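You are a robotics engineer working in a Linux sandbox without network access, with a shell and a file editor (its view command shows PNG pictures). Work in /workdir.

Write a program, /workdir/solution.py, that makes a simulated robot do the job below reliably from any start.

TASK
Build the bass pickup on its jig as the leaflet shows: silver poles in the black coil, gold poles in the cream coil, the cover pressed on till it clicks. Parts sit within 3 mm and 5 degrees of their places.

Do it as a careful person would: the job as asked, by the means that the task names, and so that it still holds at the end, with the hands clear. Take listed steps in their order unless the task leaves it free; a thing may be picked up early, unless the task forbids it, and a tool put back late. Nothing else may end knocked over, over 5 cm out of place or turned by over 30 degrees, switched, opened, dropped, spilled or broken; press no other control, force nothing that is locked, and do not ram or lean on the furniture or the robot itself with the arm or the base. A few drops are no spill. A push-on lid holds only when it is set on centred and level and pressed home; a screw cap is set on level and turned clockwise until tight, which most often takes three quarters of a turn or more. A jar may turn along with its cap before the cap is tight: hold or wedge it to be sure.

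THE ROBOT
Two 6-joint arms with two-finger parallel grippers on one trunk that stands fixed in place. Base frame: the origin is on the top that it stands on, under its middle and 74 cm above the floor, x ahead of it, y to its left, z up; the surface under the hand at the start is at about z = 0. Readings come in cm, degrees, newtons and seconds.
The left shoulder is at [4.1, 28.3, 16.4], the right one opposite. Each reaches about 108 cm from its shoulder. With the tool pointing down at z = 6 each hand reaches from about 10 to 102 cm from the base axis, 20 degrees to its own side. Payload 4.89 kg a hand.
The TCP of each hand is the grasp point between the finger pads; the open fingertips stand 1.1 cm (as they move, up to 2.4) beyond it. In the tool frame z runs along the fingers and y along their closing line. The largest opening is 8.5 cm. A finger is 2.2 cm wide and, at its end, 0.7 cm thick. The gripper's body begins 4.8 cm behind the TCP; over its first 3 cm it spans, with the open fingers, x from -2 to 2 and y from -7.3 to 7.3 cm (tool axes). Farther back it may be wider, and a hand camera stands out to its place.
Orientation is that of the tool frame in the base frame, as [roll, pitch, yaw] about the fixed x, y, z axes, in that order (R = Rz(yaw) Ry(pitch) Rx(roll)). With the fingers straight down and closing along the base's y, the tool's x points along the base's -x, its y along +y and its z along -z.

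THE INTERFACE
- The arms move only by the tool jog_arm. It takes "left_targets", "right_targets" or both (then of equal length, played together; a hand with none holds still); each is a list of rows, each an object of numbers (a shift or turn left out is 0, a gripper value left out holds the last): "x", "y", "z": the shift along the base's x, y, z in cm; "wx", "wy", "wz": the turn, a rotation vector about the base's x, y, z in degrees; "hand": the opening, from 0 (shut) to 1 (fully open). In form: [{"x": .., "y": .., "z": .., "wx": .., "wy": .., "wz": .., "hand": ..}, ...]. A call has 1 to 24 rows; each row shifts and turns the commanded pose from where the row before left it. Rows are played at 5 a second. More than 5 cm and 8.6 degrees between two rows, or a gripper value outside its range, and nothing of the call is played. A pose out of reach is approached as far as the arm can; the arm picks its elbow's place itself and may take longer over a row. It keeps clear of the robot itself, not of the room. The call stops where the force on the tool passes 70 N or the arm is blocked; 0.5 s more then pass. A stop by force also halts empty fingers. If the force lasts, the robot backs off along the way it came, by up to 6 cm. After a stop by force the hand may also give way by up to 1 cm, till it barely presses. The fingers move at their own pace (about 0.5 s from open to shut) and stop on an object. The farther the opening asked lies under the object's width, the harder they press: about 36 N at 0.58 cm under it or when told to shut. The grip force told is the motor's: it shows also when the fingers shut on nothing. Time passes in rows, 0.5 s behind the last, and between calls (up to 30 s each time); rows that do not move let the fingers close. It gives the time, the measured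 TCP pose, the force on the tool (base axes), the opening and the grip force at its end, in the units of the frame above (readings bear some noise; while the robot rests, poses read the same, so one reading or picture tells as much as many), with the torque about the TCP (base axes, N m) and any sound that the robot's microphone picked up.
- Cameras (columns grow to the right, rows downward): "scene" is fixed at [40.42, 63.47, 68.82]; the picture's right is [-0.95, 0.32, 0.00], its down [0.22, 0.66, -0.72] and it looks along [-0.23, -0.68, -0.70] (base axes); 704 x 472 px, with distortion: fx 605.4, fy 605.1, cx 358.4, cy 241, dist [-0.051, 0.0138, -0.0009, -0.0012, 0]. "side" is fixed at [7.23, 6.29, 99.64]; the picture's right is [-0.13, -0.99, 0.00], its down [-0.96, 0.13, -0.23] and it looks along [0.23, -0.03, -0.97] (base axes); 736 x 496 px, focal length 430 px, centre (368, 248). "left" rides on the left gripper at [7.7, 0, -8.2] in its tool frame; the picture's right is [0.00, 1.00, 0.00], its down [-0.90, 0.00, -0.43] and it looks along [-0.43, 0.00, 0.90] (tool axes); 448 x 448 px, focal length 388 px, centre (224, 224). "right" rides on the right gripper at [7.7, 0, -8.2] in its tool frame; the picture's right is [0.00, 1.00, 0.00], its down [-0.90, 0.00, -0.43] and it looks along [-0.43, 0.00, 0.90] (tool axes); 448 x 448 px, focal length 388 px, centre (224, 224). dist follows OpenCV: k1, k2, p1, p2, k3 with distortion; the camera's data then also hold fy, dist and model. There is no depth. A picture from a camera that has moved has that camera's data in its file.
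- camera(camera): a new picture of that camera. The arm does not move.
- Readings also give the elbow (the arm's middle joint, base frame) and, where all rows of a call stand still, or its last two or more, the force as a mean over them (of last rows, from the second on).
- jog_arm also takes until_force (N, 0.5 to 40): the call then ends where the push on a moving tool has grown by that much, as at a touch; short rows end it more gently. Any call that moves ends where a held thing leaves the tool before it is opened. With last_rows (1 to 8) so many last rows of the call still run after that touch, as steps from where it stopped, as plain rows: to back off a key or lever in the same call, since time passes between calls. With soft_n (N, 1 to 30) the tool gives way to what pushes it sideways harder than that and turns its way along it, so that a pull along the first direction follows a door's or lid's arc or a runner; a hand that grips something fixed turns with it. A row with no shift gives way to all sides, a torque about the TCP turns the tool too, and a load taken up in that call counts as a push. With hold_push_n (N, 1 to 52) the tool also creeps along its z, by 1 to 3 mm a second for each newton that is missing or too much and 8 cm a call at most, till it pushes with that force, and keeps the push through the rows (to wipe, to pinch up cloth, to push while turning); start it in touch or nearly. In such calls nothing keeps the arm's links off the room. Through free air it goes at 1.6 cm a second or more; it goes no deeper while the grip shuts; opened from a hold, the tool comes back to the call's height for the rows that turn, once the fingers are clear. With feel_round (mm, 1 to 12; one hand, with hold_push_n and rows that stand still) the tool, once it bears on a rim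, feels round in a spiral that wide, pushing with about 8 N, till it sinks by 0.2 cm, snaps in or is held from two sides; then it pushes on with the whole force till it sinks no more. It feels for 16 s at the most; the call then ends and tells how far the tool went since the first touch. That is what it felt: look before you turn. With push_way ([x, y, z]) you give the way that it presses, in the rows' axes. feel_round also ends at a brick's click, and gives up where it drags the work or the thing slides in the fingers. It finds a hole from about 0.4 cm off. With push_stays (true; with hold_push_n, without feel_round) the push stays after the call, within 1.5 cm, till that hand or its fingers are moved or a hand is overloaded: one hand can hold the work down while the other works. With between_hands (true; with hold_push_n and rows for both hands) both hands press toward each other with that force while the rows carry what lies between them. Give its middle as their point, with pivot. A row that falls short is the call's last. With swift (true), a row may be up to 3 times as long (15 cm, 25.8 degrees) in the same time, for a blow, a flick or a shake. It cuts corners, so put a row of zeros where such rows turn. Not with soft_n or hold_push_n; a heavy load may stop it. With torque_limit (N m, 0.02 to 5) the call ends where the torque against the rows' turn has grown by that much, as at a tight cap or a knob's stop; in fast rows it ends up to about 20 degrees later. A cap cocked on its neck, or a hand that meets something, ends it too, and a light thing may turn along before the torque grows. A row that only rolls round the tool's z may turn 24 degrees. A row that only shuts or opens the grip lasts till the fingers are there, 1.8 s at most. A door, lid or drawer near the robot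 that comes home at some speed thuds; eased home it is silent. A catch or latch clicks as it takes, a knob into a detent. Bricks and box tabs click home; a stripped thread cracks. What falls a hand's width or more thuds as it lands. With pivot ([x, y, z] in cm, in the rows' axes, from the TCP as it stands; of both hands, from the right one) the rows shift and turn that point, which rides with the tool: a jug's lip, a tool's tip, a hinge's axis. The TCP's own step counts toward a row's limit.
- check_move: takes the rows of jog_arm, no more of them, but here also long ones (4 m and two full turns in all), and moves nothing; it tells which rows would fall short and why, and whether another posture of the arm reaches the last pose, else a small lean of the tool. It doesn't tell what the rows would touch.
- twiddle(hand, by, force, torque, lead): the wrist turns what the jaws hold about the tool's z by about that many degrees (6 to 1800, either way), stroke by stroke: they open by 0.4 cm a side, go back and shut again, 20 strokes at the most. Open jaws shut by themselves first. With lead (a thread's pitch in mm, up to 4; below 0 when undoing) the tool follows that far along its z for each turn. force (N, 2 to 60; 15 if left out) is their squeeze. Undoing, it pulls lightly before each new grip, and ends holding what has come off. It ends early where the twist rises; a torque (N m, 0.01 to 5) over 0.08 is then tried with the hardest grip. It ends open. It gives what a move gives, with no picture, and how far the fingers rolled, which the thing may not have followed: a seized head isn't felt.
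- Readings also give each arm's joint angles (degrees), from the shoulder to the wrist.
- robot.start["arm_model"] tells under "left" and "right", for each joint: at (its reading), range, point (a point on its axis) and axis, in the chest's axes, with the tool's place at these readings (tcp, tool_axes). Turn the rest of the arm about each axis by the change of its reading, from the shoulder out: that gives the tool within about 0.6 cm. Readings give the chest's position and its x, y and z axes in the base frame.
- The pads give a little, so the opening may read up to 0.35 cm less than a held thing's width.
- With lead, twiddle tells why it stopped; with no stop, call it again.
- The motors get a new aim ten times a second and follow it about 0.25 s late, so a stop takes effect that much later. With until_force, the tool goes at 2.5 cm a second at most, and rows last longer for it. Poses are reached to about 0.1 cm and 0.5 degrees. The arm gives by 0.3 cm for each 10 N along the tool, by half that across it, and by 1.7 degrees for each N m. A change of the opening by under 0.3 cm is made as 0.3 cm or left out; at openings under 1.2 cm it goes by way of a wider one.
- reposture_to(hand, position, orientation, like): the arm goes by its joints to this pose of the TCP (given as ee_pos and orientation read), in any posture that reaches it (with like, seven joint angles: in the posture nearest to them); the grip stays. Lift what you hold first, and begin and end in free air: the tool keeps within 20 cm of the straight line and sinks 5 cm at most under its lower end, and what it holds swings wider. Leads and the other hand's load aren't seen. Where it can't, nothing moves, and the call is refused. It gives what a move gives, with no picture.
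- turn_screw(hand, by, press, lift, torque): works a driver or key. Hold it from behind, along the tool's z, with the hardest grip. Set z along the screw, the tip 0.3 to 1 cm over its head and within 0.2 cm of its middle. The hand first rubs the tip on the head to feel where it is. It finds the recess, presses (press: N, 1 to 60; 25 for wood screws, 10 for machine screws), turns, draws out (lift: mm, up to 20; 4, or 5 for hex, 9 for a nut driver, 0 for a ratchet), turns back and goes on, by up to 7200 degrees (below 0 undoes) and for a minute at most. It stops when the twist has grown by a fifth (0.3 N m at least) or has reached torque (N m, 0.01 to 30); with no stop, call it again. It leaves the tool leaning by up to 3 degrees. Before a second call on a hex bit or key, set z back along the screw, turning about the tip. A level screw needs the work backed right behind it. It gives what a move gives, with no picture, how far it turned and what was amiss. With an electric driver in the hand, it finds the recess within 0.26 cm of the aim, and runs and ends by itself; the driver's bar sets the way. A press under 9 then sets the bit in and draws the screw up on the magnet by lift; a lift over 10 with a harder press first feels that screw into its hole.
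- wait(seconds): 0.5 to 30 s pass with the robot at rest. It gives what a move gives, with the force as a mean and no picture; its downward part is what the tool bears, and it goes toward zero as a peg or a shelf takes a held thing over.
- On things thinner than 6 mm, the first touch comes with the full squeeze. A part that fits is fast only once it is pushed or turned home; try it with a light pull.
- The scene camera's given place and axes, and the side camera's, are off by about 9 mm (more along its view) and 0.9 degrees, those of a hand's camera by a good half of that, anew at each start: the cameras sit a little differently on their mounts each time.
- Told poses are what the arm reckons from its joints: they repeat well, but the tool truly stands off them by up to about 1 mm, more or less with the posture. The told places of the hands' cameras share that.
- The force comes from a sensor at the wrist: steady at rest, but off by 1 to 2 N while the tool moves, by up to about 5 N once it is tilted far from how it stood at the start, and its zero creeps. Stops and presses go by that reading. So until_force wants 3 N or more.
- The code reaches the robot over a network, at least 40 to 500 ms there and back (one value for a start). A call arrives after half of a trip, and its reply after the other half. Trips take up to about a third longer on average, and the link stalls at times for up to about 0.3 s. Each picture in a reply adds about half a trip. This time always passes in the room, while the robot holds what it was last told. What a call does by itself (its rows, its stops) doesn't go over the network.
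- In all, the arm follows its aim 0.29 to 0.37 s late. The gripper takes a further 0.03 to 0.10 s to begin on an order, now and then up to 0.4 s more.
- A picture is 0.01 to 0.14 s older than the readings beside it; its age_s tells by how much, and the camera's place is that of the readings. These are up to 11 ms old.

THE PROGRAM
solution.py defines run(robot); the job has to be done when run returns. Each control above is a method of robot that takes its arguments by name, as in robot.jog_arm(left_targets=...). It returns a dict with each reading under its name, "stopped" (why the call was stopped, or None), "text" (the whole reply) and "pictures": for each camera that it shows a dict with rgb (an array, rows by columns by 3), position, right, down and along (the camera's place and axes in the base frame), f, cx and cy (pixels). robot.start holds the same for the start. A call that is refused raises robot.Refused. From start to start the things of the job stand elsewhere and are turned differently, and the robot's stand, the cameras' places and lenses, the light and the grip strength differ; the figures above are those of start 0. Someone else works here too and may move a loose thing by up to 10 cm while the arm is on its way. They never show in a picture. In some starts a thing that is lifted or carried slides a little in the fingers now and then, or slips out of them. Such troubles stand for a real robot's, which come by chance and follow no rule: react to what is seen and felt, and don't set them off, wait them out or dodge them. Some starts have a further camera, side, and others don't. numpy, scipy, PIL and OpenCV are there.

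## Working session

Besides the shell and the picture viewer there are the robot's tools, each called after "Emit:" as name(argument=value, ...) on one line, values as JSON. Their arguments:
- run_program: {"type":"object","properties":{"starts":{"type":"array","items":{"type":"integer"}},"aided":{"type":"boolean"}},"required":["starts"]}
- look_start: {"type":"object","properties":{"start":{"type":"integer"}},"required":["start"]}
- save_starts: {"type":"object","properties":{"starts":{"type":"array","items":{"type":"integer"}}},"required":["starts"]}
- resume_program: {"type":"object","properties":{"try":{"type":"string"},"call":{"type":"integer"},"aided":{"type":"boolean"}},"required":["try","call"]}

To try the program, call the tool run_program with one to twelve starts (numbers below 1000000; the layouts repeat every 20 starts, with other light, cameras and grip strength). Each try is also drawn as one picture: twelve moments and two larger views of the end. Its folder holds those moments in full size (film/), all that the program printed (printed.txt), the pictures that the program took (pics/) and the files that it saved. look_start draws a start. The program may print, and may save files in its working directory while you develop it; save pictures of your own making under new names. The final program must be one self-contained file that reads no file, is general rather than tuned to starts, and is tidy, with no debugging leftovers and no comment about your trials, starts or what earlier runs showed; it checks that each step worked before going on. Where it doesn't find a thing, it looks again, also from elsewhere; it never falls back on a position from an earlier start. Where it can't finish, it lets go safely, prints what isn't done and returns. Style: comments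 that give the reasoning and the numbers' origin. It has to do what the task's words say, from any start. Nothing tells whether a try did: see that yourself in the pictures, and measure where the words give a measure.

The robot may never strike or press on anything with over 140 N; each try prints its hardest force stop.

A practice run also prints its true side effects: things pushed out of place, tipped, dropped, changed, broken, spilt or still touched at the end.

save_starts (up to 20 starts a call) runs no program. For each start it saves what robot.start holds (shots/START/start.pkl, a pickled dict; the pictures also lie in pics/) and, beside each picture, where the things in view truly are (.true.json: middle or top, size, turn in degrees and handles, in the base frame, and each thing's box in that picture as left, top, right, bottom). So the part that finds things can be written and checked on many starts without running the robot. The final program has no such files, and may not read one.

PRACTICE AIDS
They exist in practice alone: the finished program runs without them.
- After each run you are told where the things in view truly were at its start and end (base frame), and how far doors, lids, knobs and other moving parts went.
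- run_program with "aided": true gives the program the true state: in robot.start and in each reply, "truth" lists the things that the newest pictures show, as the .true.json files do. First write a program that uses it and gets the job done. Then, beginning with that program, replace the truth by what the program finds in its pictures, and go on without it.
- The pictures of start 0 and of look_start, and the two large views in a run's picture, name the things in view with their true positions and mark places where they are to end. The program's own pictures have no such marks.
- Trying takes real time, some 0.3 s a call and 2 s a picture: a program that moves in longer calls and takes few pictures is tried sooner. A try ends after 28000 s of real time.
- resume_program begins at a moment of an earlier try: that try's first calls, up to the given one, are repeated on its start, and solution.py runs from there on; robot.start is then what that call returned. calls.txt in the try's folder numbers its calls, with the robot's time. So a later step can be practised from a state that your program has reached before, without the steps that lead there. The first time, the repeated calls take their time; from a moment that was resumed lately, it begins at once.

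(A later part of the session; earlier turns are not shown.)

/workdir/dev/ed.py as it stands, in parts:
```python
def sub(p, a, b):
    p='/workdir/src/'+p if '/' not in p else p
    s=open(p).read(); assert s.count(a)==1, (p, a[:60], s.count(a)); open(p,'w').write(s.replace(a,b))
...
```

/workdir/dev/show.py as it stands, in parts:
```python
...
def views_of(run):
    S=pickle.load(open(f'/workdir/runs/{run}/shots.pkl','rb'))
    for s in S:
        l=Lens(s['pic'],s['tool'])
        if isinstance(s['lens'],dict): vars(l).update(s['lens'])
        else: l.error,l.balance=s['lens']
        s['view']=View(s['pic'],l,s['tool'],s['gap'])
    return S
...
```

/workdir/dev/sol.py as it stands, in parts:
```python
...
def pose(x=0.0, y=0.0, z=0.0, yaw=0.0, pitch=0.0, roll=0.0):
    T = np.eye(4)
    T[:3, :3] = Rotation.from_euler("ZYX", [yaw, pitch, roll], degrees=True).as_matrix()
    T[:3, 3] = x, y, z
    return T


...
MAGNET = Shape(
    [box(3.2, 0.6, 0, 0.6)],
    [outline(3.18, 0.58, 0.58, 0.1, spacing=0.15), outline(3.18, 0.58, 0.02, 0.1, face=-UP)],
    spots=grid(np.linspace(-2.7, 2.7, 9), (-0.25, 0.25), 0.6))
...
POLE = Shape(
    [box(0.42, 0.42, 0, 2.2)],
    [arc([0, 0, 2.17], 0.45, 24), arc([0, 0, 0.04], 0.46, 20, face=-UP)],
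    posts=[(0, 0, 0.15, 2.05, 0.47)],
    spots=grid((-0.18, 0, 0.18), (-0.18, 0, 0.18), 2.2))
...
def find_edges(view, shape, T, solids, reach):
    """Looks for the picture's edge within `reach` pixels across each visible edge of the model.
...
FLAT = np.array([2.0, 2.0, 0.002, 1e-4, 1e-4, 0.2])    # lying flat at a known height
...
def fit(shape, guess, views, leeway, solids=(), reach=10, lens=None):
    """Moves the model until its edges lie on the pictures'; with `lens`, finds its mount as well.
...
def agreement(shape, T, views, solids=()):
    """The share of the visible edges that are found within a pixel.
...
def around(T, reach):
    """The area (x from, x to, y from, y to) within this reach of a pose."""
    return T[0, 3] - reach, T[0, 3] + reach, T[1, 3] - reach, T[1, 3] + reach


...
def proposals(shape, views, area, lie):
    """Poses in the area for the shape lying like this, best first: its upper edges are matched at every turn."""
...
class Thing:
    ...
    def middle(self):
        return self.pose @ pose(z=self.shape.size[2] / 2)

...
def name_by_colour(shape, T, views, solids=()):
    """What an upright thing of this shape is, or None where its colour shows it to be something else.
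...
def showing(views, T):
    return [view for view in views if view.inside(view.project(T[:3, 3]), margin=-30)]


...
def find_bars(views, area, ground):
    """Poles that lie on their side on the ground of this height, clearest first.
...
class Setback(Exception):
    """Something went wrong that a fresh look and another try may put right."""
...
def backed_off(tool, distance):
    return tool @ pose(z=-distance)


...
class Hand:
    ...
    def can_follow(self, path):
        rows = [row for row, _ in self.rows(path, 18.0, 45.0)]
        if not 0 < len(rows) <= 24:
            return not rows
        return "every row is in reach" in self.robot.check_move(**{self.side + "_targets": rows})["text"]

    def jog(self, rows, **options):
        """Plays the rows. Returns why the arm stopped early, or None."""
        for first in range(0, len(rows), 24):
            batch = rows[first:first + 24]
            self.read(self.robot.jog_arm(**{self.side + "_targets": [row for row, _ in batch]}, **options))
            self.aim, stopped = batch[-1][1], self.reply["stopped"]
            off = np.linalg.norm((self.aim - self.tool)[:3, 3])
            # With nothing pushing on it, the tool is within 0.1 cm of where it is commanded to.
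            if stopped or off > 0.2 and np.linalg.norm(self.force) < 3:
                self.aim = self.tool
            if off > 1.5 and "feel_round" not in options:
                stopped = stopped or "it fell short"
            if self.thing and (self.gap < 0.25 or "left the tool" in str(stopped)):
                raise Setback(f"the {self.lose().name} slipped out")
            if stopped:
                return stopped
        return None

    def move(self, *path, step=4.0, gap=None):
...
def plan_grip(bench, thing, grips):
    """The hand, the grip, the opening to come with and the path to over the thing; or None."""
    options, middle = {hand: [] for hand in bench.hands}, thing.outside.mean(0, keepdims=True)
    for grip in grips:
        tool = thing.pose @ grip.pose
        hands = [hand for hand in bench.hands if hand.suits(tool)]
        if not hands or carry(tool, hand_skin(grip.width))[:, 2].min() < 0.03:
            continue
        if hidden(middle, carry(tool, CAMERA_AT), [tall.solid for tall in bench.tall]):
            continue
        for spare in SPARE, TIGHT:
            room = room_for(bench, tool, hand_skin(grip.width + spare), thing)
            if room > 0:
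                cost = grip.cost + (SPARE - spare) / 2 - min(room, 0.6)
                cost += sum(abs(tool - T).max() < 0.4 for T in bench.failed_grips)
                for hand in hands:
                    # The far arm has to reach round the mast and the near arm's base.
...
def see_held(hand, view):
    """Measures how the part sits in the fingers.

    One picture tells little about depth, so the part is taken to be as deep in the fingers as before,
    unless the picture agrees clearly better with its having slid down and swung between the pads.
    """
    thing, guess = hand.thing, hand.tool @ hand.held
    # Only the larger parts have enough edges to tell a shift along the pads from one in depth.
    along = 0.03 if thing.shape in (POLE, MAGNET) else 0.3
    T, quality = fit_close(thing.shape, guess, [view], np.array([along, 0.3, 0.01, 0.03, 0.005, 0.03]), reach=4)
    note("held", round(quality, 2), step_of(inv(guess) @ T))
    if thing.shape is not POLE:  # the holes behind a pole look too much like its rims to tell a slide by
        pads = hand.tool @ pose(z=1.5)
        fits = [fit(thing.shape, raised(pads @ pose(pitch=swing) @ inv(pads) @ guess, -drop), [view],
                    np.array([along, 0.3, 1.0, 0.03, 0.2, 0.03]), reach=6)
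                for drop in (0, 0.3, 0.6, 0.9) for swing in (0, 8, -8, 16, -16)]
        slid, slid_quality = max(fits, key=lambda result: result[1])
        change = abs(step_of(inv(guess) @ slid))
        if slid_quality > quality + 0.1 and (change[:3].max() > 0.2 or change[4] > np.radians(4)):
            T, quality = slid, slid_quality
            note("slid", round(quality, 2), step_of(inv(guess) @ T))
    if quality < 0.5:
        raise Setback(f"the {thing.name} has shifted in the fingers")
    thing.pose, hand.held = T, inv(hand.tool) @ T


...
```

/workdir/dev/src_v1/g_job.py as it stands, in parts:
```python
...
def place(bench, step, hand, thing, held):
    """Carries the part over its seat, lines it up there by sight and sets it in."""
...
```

View /tmp/a.png

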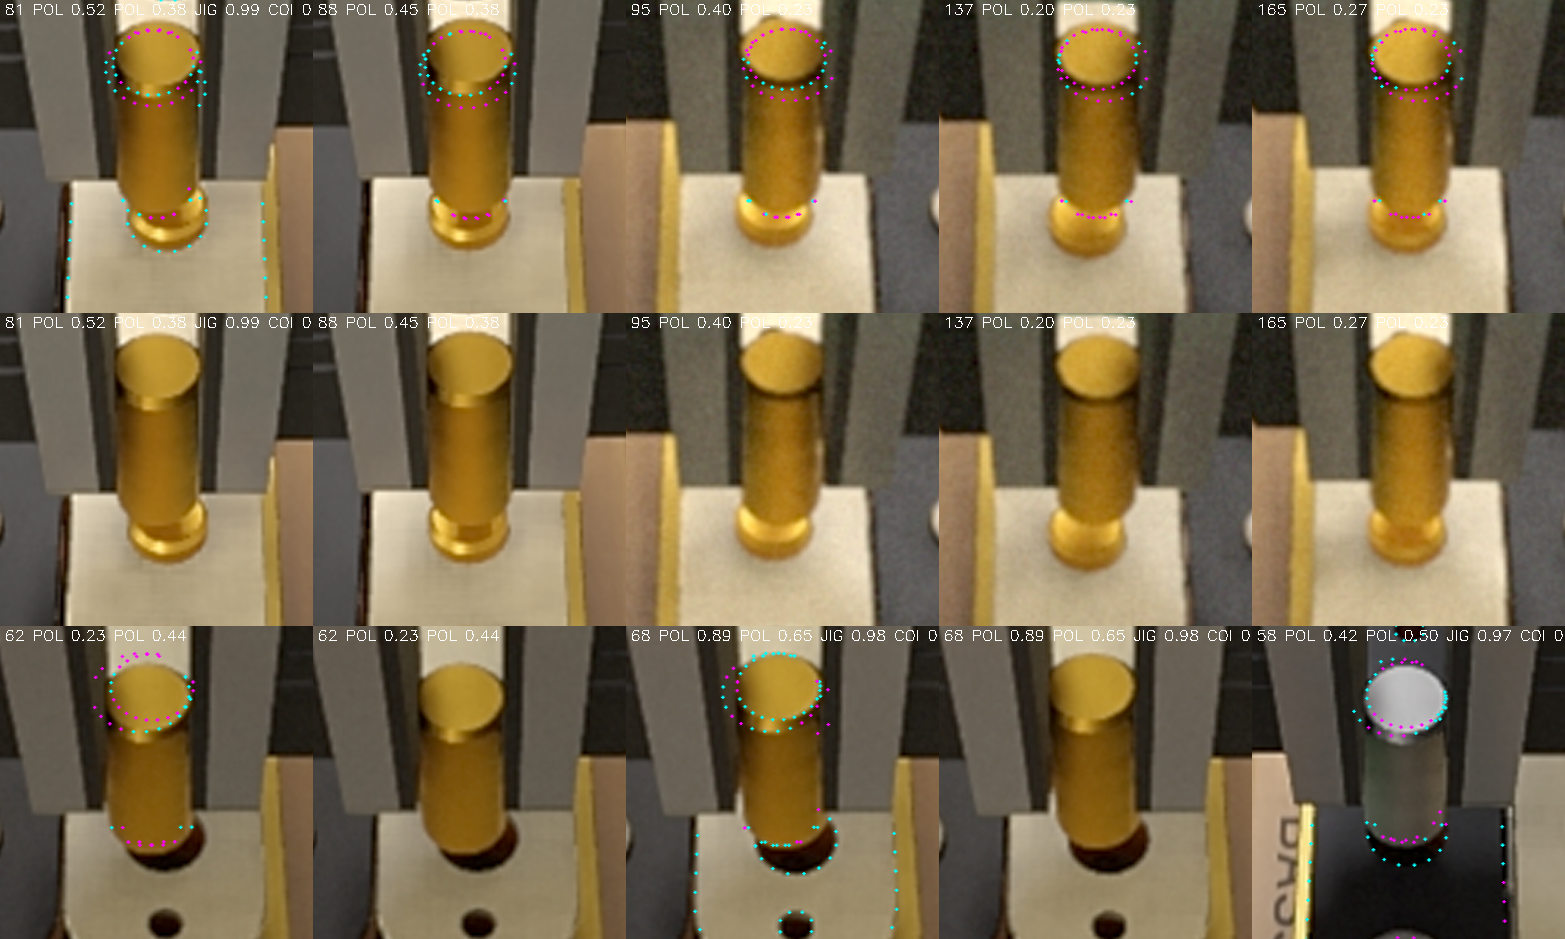

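```bash
cd /workdir; grep -n "short" runs/017_start115/moves.txt | cut -c1-330 | head; grep -n -B8 -A14 "fell short" runs/017_start115/notes.txt | cut -c1-170 | head -60; grep -n "out of reach" -r runs/017_start115/calls.txt | cut -c1-400 | head -5
```

```text
244:CHECK right 4 [ 7.4 -6.1  2.9] yaw 107 tilt 30 tw 61 right hand would fall short: row 3, 4 (row 3: the arm would meet the robot's body; short by 5.3 cm and 0.0 degrees; no clear posture reaches the last pose from here; it does with the tool turned by [4.0, -12.0, -8.0] degrees about the base axes)
245:CHECK right 6 [ 7.4 -6.1  2.9] yaw 107 tilt 30 tw 61 right hand would fall short: row 5, 6 (row 5: the arm would meet the robot's body; short by 5.3 cm and 0.0 degrees; no clear posture reaches the last pose from here; it does with the tool turned by [4.0, -12.0, -8.0] degrees about the base axes)
246:CHECK right 6 [ 7.4 -6.1  2.9] yaw -73 tilt 30 tw -119 right hand would fall short: row 5, 6 (row 5: the arm would meet the robot's body; short by 1.1 cm and 6.0 degrees; no clear posture reaches the last pose from here; it does with the tool turned by [-4.0, 12.0, 7.0] degrees about the base axes)
247:CHECK right 7 [ 7.4 -6.1  2.9] yaw -73 tilt 30 tw -119 right hand would fall short: row 6, 7 (row 6: the arm would meet the robot's body; short by 5.4 cm and 0.0 degrees; no clear posture reaches the last pose from here; it does with the tool turned by [-4.0, 12.0, 7.0] degrees about the base axes)
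248:CHECK right 9 [ 7.4 -6.1  2.9] yaw -73 tilt 30 tw -119 right hand would fall short: row 8, 9 (row 8: the arm would meet the robot's body; short by 5.4 cm and 0.0 degrees; no clear posture reaches the last pose from here; it does with the tool turned by [-4.0, 12.0, 7.0] degrees about the base axes)
249:CHECK right 3 [ 7.5 -6.1  2.9] yaw 112 tilt 30 tw 68 right hand would fall short: row 2, 3 (row 2: the arm would meet the robot's body; short by 1.1 cm and 1.0 degrees; no clear posture reaches the last pose from here; it does with the tool turned by [5.0, -12.0, -8.0] degrees about the base axes)
250:CHECK right 4 [ 7.5 -6.1  2.9] yaw 112 tilt 30 tw 68 right hand would fall short: row 3, 4 (row 3: the arm would meet the robot's body; short by 2.7 cm and 0.0 degrees; no clear posture reaches the last pose from here; it does with the tool turned by [5.0, -12.0, -8.0] degrees about the base axes)
251:CHECK right 6 [ 7.5 -6.1  2.9] yaw 112 tilt 30 tw 68 right hand would fall short: row 5, 6 (row 5: the arm would meet the robot's body; short by 2.7 cm and 0.0 degrees; no clear posture reaches the last pose from here; it does with the tool turned by [5.0, -12.0, -8.0] degrees about the base axes)
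252:CHECK right 6 [ 7.5 -6.1  2.9] yaw -68 tilt 30 tw -112 right hand would fall short: row 5, 6 (row 5: the arm would meet the robot's body; short by 0.5 cm and 3.0 degrees; no clear posture reaches the last pose from here; it does with the tool turned by [-5.0, 12.0, 7.0] degrees about the base axes)
253:CHECK right 7 [ 7.5 -6.1  2.9] yaw -68 tilt 30 tw -112 right hand would fall short: row 6, 7 (row 6: the arm would meet the robot's body; short by 2.8 cm and 0.0 degrees; no clear posture reaches the last pose from here; it does with the tool turned by [-5.0, 12.0, 7.0] degrees about the base axes)
165-#87 error [0.06 -0.00 2.63 | 0.1 -0.1 0.1]
166-#87 set -0.05 let go 0.48 [-1.2 -1.4  7.2]
167-#88 jig 0.94 [0.00 0.04 0.02 | -0.0 -0.0 0.0]
168-#88 base 0.98 [0.00 -0.00 0.00 | 0.0 -0.0 -0.0]
169-#88 seated? gold pole gold pole 1.0 [0.   0.   0.04] [0.00 -0.00 0.04 | 0.0 0.0 0.0]
170-#88 ===== gold pole
171-#88 plan right gold pole [ 7.5 -6.7  0.5] tilt 90 cost 1.38 lean 30 1.2 bench 1.65
172-#89 close gold pole gold pole 1 [0.27 -0.00 0.24 | 0.0 -6.0 -0.0] [0.97 0.7  0.27]
173:#89 SETBACK the right arm stopped: it fell short
174:#89 SETBACK the right arm stopped: it fell short
175:#89 SETBACK the right arm stopped: it fell short
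176-#92 stock [('gold pole', [7.2, -5.8, 0.0], 0)]
177-#92 plan right gold pole [ 7.2 -5.8  0. ] tilt 0 cost -0.46 lean 12 1.2 seat 0.95
178-#93 close gold pole gold pole 0.6 [0.04 -0.11 0.00 | -0.0 0.0 -0.0] [0.86 0.57 0.06]
179-#93 SETBACK the gold pole isn't where it was
180-#95 stock [('gold pole', [7.5, -6.7, 0.5], 90)]
181-#95 plan left gold pole [ 7.5 -6.7  0.5] tilt 90 cost 1.40 lean 30 1.2 bench 1.65
182-#96 close gold pole None 1 [0.08 -0.00 0.12 | 0.0 0.0 0.0] [1.05 0.86 0.56]
183-#96 gap 0.96 1.645152305063084
184-#96 put down gold pole 90 118.02432067360468 [17.6 -5.4  3. ]
185-#99 stock [('gold pole', [18.3, -5.2, 0.0], 0)]
186-#99 plan right gold pole [18.3 -5.2  0. ] tilt 0 cost -0.63 lean 0 1.2 seat 0.95
187-#100 close gold pole None 0.47 [-0.31 -0.40 -0.00 | 0.0 -0.0 -0.0] [0.89 0.72 0.45]
188-#100 SETBACK the gold pole isn't where it was
189-#103 stock [('gold pole', [18.5, -5.8, 0.5], 90), ('silver pole', [29.8, 4.0, 5.0], 90)]
```

```bash
cd /workdir; grep -n "^#89" runs/017_start115/moves.txt | cut -c1-420; sed -n 186,215p runs/017_start115/notes.txt | cut -c1-200; ls runs/017_start115; tail -5 runs/017_start115/calls.txt | cut -c1-300
```

```text
262:#89 t687.0 r 2 {} at [ 8.55 -7.87  6.68] yaw 120 tw 82/-80 off [ 0.69 -0.85  1.67] [0.1 0.  3.5] gap 2.87 F [-1.7  2.3 -1.6] it fell short ["right hand out of reach, approached as far as the arm can: row 1 (row 1: the arm would meet the robot's body; short by 2.0 cm and 3.0 degrees)"]
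263:#89 t688.2 r 1 {} at [ 8.56 -7.87  6.68] yaw 120 tw 82/-80 off [ 0.7  -0.85  1.67] [0.1 0.  3.5] gap 3.37 F [-1.7  2.  -1.5] it fell short []
264:#89 t690.1 r 6 {} at [ 9.58 -9.85 10.59] yaw 120 tw 88/-88 off [ 0.73 -0.81  1.68] [0.1 0.  3.5] gap 3.37 F [-2.   2.3 -1.5] it fell short []
265:#89 t691.5 r 1 {} at [ 9.58 -9.85 10.58] yaw 120 tw 88/-88 off [ 0.73 -0.81  1.67] [0.1 0.  3.5] gap 8.48 F [-1.9  2.4 -2.1] it fell short []
266:#89 t697.2 r 39 {} at [21.71 -7.4  17.65] yaw -12 tw -57/57 off [14.74 -2.06 -1.92] [ -9.4 -11.7  67.9] gap 8.48 F [ 0.3 -0.5 -0.6] it fell short []
267:#89 t700.5 r 12 {} at [ 6.97 -5.35 19.62] yaw -80 tw -142/142 off [-0.   -0.01  0.05] [ 0.  -0.  -0.1] gap 8.48 F [-0.6  1.1 -1.3] None []
#99 plan right gold pole [18.3 -5.2  0. ] tilt 0 cost -0.63 lean 0 1.2 seat 0.95
#100 close gold pole None 0.47 [-0.31 -0.40 -0.00 | 0.0 -0.0 -0.0] [0.89 0.72 0.45]
#100 SETBACK the gold pole isn't where it was
#103 stock [('gold pole', [18.5, -5.8, 0.5], 90), ('silver pole', [29.8, 4.0, 5.0], 90)]
#103 plan right gold pole [18.5 -5.8  0.5] tilt 90 cost -0.59 lean 0 1.2 other hand 0.95
#104 close gold pole gold pole 1 [-0.09 -0.00 -0.04 | 0.0 -0.0 -0.0] [0.99 0.74 0.4 ]
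#104 gap 0.96 0.9500000000000002
#104 taken 0.96 [0.5 3.8 0.1] [0.02 -0.06 -0.05 | -0.0 -0.0 -0.4]
#104 put down gold pole 0 0.42756925445928573 [38.9  3.1  3.9]
#107 stock [('gold pole', [38.8, 3.0, 0.0], 0)]
#107 plan left gold pole [38.8  3.   0. ] tilt 0 cost -0.61 lean 0 1.2 seat 0.95
#108 close gold pole gold pole 1.0 [-0.00 0.01 -0.00 | 0.0 -0.0 -0.0] [1.14 0.8  0.14]
#109 close gold pole gold pole 1.0 [0.02 0.02 0.00 | 0.0 0.0 0.0] [1.02 0.7  0.12]
#109 gap 0.96 0.95
#110 held 1.0 [-0.00 0.02 -0.00 | 0.2 0.0 -0.0]
#110 jig 0.98 [0.01 0.07 -0.01 | -0.0 -0.0 0.3]
#110 base 0.9 [-0.01 0.01 0.00 | -0.0 0.0 -0.1]
#110 error [-0.03 0.03 2.61 | 0.2 0.5 -0.0]
#110 set -0.07 let go 0.45 [-1.2  1.6  8.3]
#111 jig 0.92 [0.01 -0.00 -0.02 | -0.0 0.0 -0.1]
#111 base 0.97 [0.00 0.04 0.00 | 0.0 0.0 0.4]
#111 seated? gold pole gold pole 1.0 [0.   0.   0.03] [0.00 -0.00 -0.03 | 0.0 0.0 0.0]
#111 ===== cover
#111 plan right cover [ 40.4 -17.7   0. ] tilt 0 cost -0.66 lean 0 1.2 seat 5.38
#112 close cover cover 0.95 [0.07 -0.05 0.00 | -0.0 -0.0 0.2] [1.16 0.4  0.44]
#113 close cover cover 0.87 [0.01 -0.02 0.00 | 0.0 -0.0 -0.0] [0.85 0.22 0.24]
#113 gap 5.35 5.38
#114 held 0.84 [-0.01 -0.02 -0.00 | 0.0 0.2 -0.1]
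#114 jig 0.67 [-0.04 -0.10 0.02 | -0.0 0.0 -0.3]
#114 base 0.52 [0.12 -0.04 0.00 | 0.0 0.0 0.2]
calls.txt
film
film.png
moves.txt
notes.txt
pics
printed.txt
shots.pkl
solution.py
598 955.0 s check_move
599 958.6 s jog_arm
600 958.7 s camera
601 959.0 s check_move
602 963.1 s jog_arm
```

```bash
cd /workdir; python3 - <<'EOF'
import sys; sys.path.insert(0,'dev')
from ed import *
sub('e_hand.py','''            # With nothing pushing on it, the tool is within 0.1 cm of where it is commanded to.
            if stopped or off > 0.2 and np.linalg.norm(self.force) < 3:
''','''            # With nothing pushing on it, the tool is within 0.1 cm of where it is commanded to.
            if stopped or "out of reach" in self.reply["text"] or off > 0.2 and np.linalg.norm(self.force) < 3:
''')
sub('g_handling.py','''    tool = thing.pose @ grip.pose
    hand.move(backed_off(tool, 2.5))
''','''    tool = thing.pose @ grip.pose
    if not hand.can_follow([backed_off(tool, 2.5), tool]):
        return False
    hand.move(backed_off(tool, 2.5))
''')
sub('h_job.py','''    if thing.shape is not POLE:  # the holes behind a pole look too much like its rims to tell a slide by
''','''    # The holes behind a pole look too much like its rims to tell a slide by. The dark magnet's long sides
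    # are vague, so it counts as unmoved while its ends, which lie across the picture, are in place.
    _, normal, _, found = find_edges(view, thing.shape, T, (), 2)
    ends = abs(normal[:, 1]) > 0.8
    if thing.shape is not POLE and not (thing.shape is MAGNET and found[ends].sum() > 0.8 * ends.sum()):
''')
sub('h_job.py','''    if quality < 0.5:
        raise Setback(f"the {thing.name} has shifted''','''    if quality < 0.4:
        raise Setback(f"the {thing.name} has shifted''')
EOF
bash dev/build.sh dev/debug.py
cat > dev/t23.py <<'EOF'
# upright pole candidates and bars in stored look-rounds
import sys,glob,pickle,os; sys.path.insert(0,'/workdir/dev')
import numpy as np
from sol import *
import sol
from show import views_of
sol.note=lambda *a:None
np.set_printoptions(precision=2, suppress=True, linewidth=200)
def look(run,idx,x,y,half=4):
    S=views_of(run); views=[S[i]['view'] for i in idx]; area=around(pose(x,y),half)
    print(run,idx)
    for g in proposals(POLE,views,area,pose())[:3]:
        T,q=fit(POLE,g,showing(views,g),FLAT,(),reach=4)
        print('  up',T[:3,3],'%.2f'%q,name_by_colour(POLE,T,showing(views,g)),['%.2f'%agreement(POLE,T,[v]) for v in showing(views,g)])
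    for b in find_bars(views,area,0): print('  bar',b.name,b.middle[:3,3])
if __name__=='__main__':
    look('017_start115',[90,91,92],7.3,-6)
    look('017_start115',[94,95],7.3,-6)
    look('017_start115',[97,98,99],18.3,-5.2)
    look('017_start115',[101,102,103],18.3,-5.2)
    look('017_start115',[105,106,107],38.8,3)
    look('017_start119',[63,64,65],38.8,6)
EOF
python3 dev/t23.py; grep -H "isn't where\|something else" runs/01[5-7]*/notes.txt -B1 | cut -c1-150
```

```text
017_start115 [90, 91, 92]
  up [ 7.19 -5.79 -0.  ] 0.63 gold pole ['0.78', '0.54', '0.34']
  up [ 6.93 -4.72  0.  ] 0.48 gold pole ['0.57', '0.38', '0.23']
  bar gold pole [ 7.3  -5.5   0.47]
017_start115 [94, 95]
  up [ 7.62 -7.3  -0.  ] 0.45 gold pole ['0.53', '0.21']
  bar gold pole [ 7.3  -5.6   0.47]
017_start115 [97, 98, 99]
  up [18.21 -5.15 -0.  ] 0.59 gold pole ['0.48', '0.46', '0.64']
  bar gold pole [18.   -4.8   0.47]
017_start115 [101, 102, 103]
  bar gold pole [18.1  -4.8   0.47]
017_start115 [105, 106, 107]
  up [38.84  2.97 -0.  ] 0.75 gold pole ['0.83', '0.72', '0.70']
017_start119 [63, 64, 65]
  up [38.85  5.96 -0.  ] 0.83 gold pole ['0.76', '0.91', '0.73']
runs/015_start10/notes.txt-#60 close silver pole silver pole 0.59 [-0.30 -0.20 -0.00 | 0.0 -0.0 -0.0] [0.58 0.52 0.46]
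runs/015_start10/notes.txt:#60 SETBACK the silver pole isn't where it was
--
runs/015_start10/notes.txt-#201 close silver pole silver pole 0 [0.00 0.00 0.00 | 0.0 0.0 0.0] [1.23 1.1  0.93]
runs/015_start10/notes.txt:#201 SETBACK the silver pole isn't where it was
--
runs/015_start11/notes.txt-#60 close silver pole None 0.28 [0.04 0.09 -0.00 | 0.0 0.0 0.0] [1.06 0.91 0.64]
runs/015_start11/notes.txt:#60 SETBACK the silver pole isn't where it was
--
runs/015_start12/notes.txt-#68 close silver pole silver pole 0 [0.00 0.00 0.00 | 0.0 0.0 0.0] [0.87 0.81 0.71]
runs/015_start12/notes.txt:#68 SETBACK the silver pole isn't where it was
--
runs/015_start18/notes.txt-#36 close black coil None 0.0 [0.00 0.00 0.00 | 0.0 0.0 0.0] [0.85 0.75 0.58]
runs/015_start18/notes.txt:#36 SETBACK the black coil isn't where it was
--
runs/015_start18/notes.txt-#115 close silver pole silver pole 0 [0.00 0.00 0.00 | 0.0 0.0 0.0] [0.28 0.4  0.28]
runs/015_start18/notes.txt:#115 SETBACK the silver pole isn't where it was
--
runs/015_start18/notes.txt-#143 close gold pole gold pole 0 [0.00 0.00 0.00 | 0.0 -0.0 0.0] [0.87 0.64 0.38]
runs/015_start18/notes.txt:#143 SETBACK the gold pole isn't where it was
--
runs/015_start18/notes.txt-#158 close gold pole None 0 [-0.00 0.00 0.00 | 0.0 -0.0 -0.0] [nan nan nan]
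runs/015_start18/notes.txt:#158 SETBACK the gold pole isn't where it was
--
runs/015_start18/notes.txt-#183 close gold pole silver pole 0 [0.00 0.00 -0.00 | 0.0 0.0 0.0] [0.19 0.33 0.21]
runs/015_start18/notes.txt:#183 SETBACK the gold pole isn't where it was
--
runs/015_start3/notes.txt-#60 close silver pole silver pole 0.63 [-0.48 0.60 0.00 | -0.0 -0.0 0.0] [0.44 0.39 0.35]
runs/015_start3/notes.txt:#60 SETBACK the silver pole isn't where it was
--
runs/015_start3/notes.txt-#99 close gold pole gold pole 0 [-0.00 0.00 0.00 | 0.0 -0.0 -0.0] [0.89 0.55 0.09]
runs/015_start3/notes.txt:#99 SETBACK the gold pole isn't where it was
--
runs/016_start106/notes.txt-#34 close black coil black coil 0.1 [0.02 0.29 0.00 | 0.0 0.0 2.6] [0.27 0.45 0.3 ]
runs/016_start106/notes.txt:#34 SETBACK the black coil isn't where it was
--
runs/016_start108/notes.txt-#44 close cream coil black coil 0.06 [-0.05 0.54 0.00 | 0.0 -0.0 -4.4] [0.35 0.56 0.39]
runs/016_start108/notes.txt:#44 SETBACK the cream coil isn't where it was
--
runs/016_start109/notes.txt-#43 close silver pole silver pole 0.68 [0.07 0.01 0.00 | 0.0 0.0 -0.0] [0.93 0.91 0.89]
runs/016_start109/notes.txt:#43 SETBACK the silver pole isn't where it was
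--
runs/017_start114/notes.txt-#34 close black coil black coil 0.0 [0.00 0.00 -0.00 | 0.0 -0.0 -0.0] [0.28 0.45 0.34]
runs/017_start114/notes.txt:#34 SETBACK the black coil isn't where it was
--
runs/017_start115/notes.txt-#93 close gold pole gold pole 0.6 [0.04 -0.11 0.00 | -0.0 0.0 -0.0] [0.86 0.57 0.06]
runs/017_start115/notes.txt:#93 SETBACK the gold pole isn't where it was
--
runs/017_start115/notes.txt-#100 close gold pole None 0.47 [-0.31 -0.40 -0.00 | 0.0 -0.0 -0.0] [0.89 0.72 0.45]
runs/017_start115/notes.txt:#100 SETBACK the gold pole isn't where it was
```

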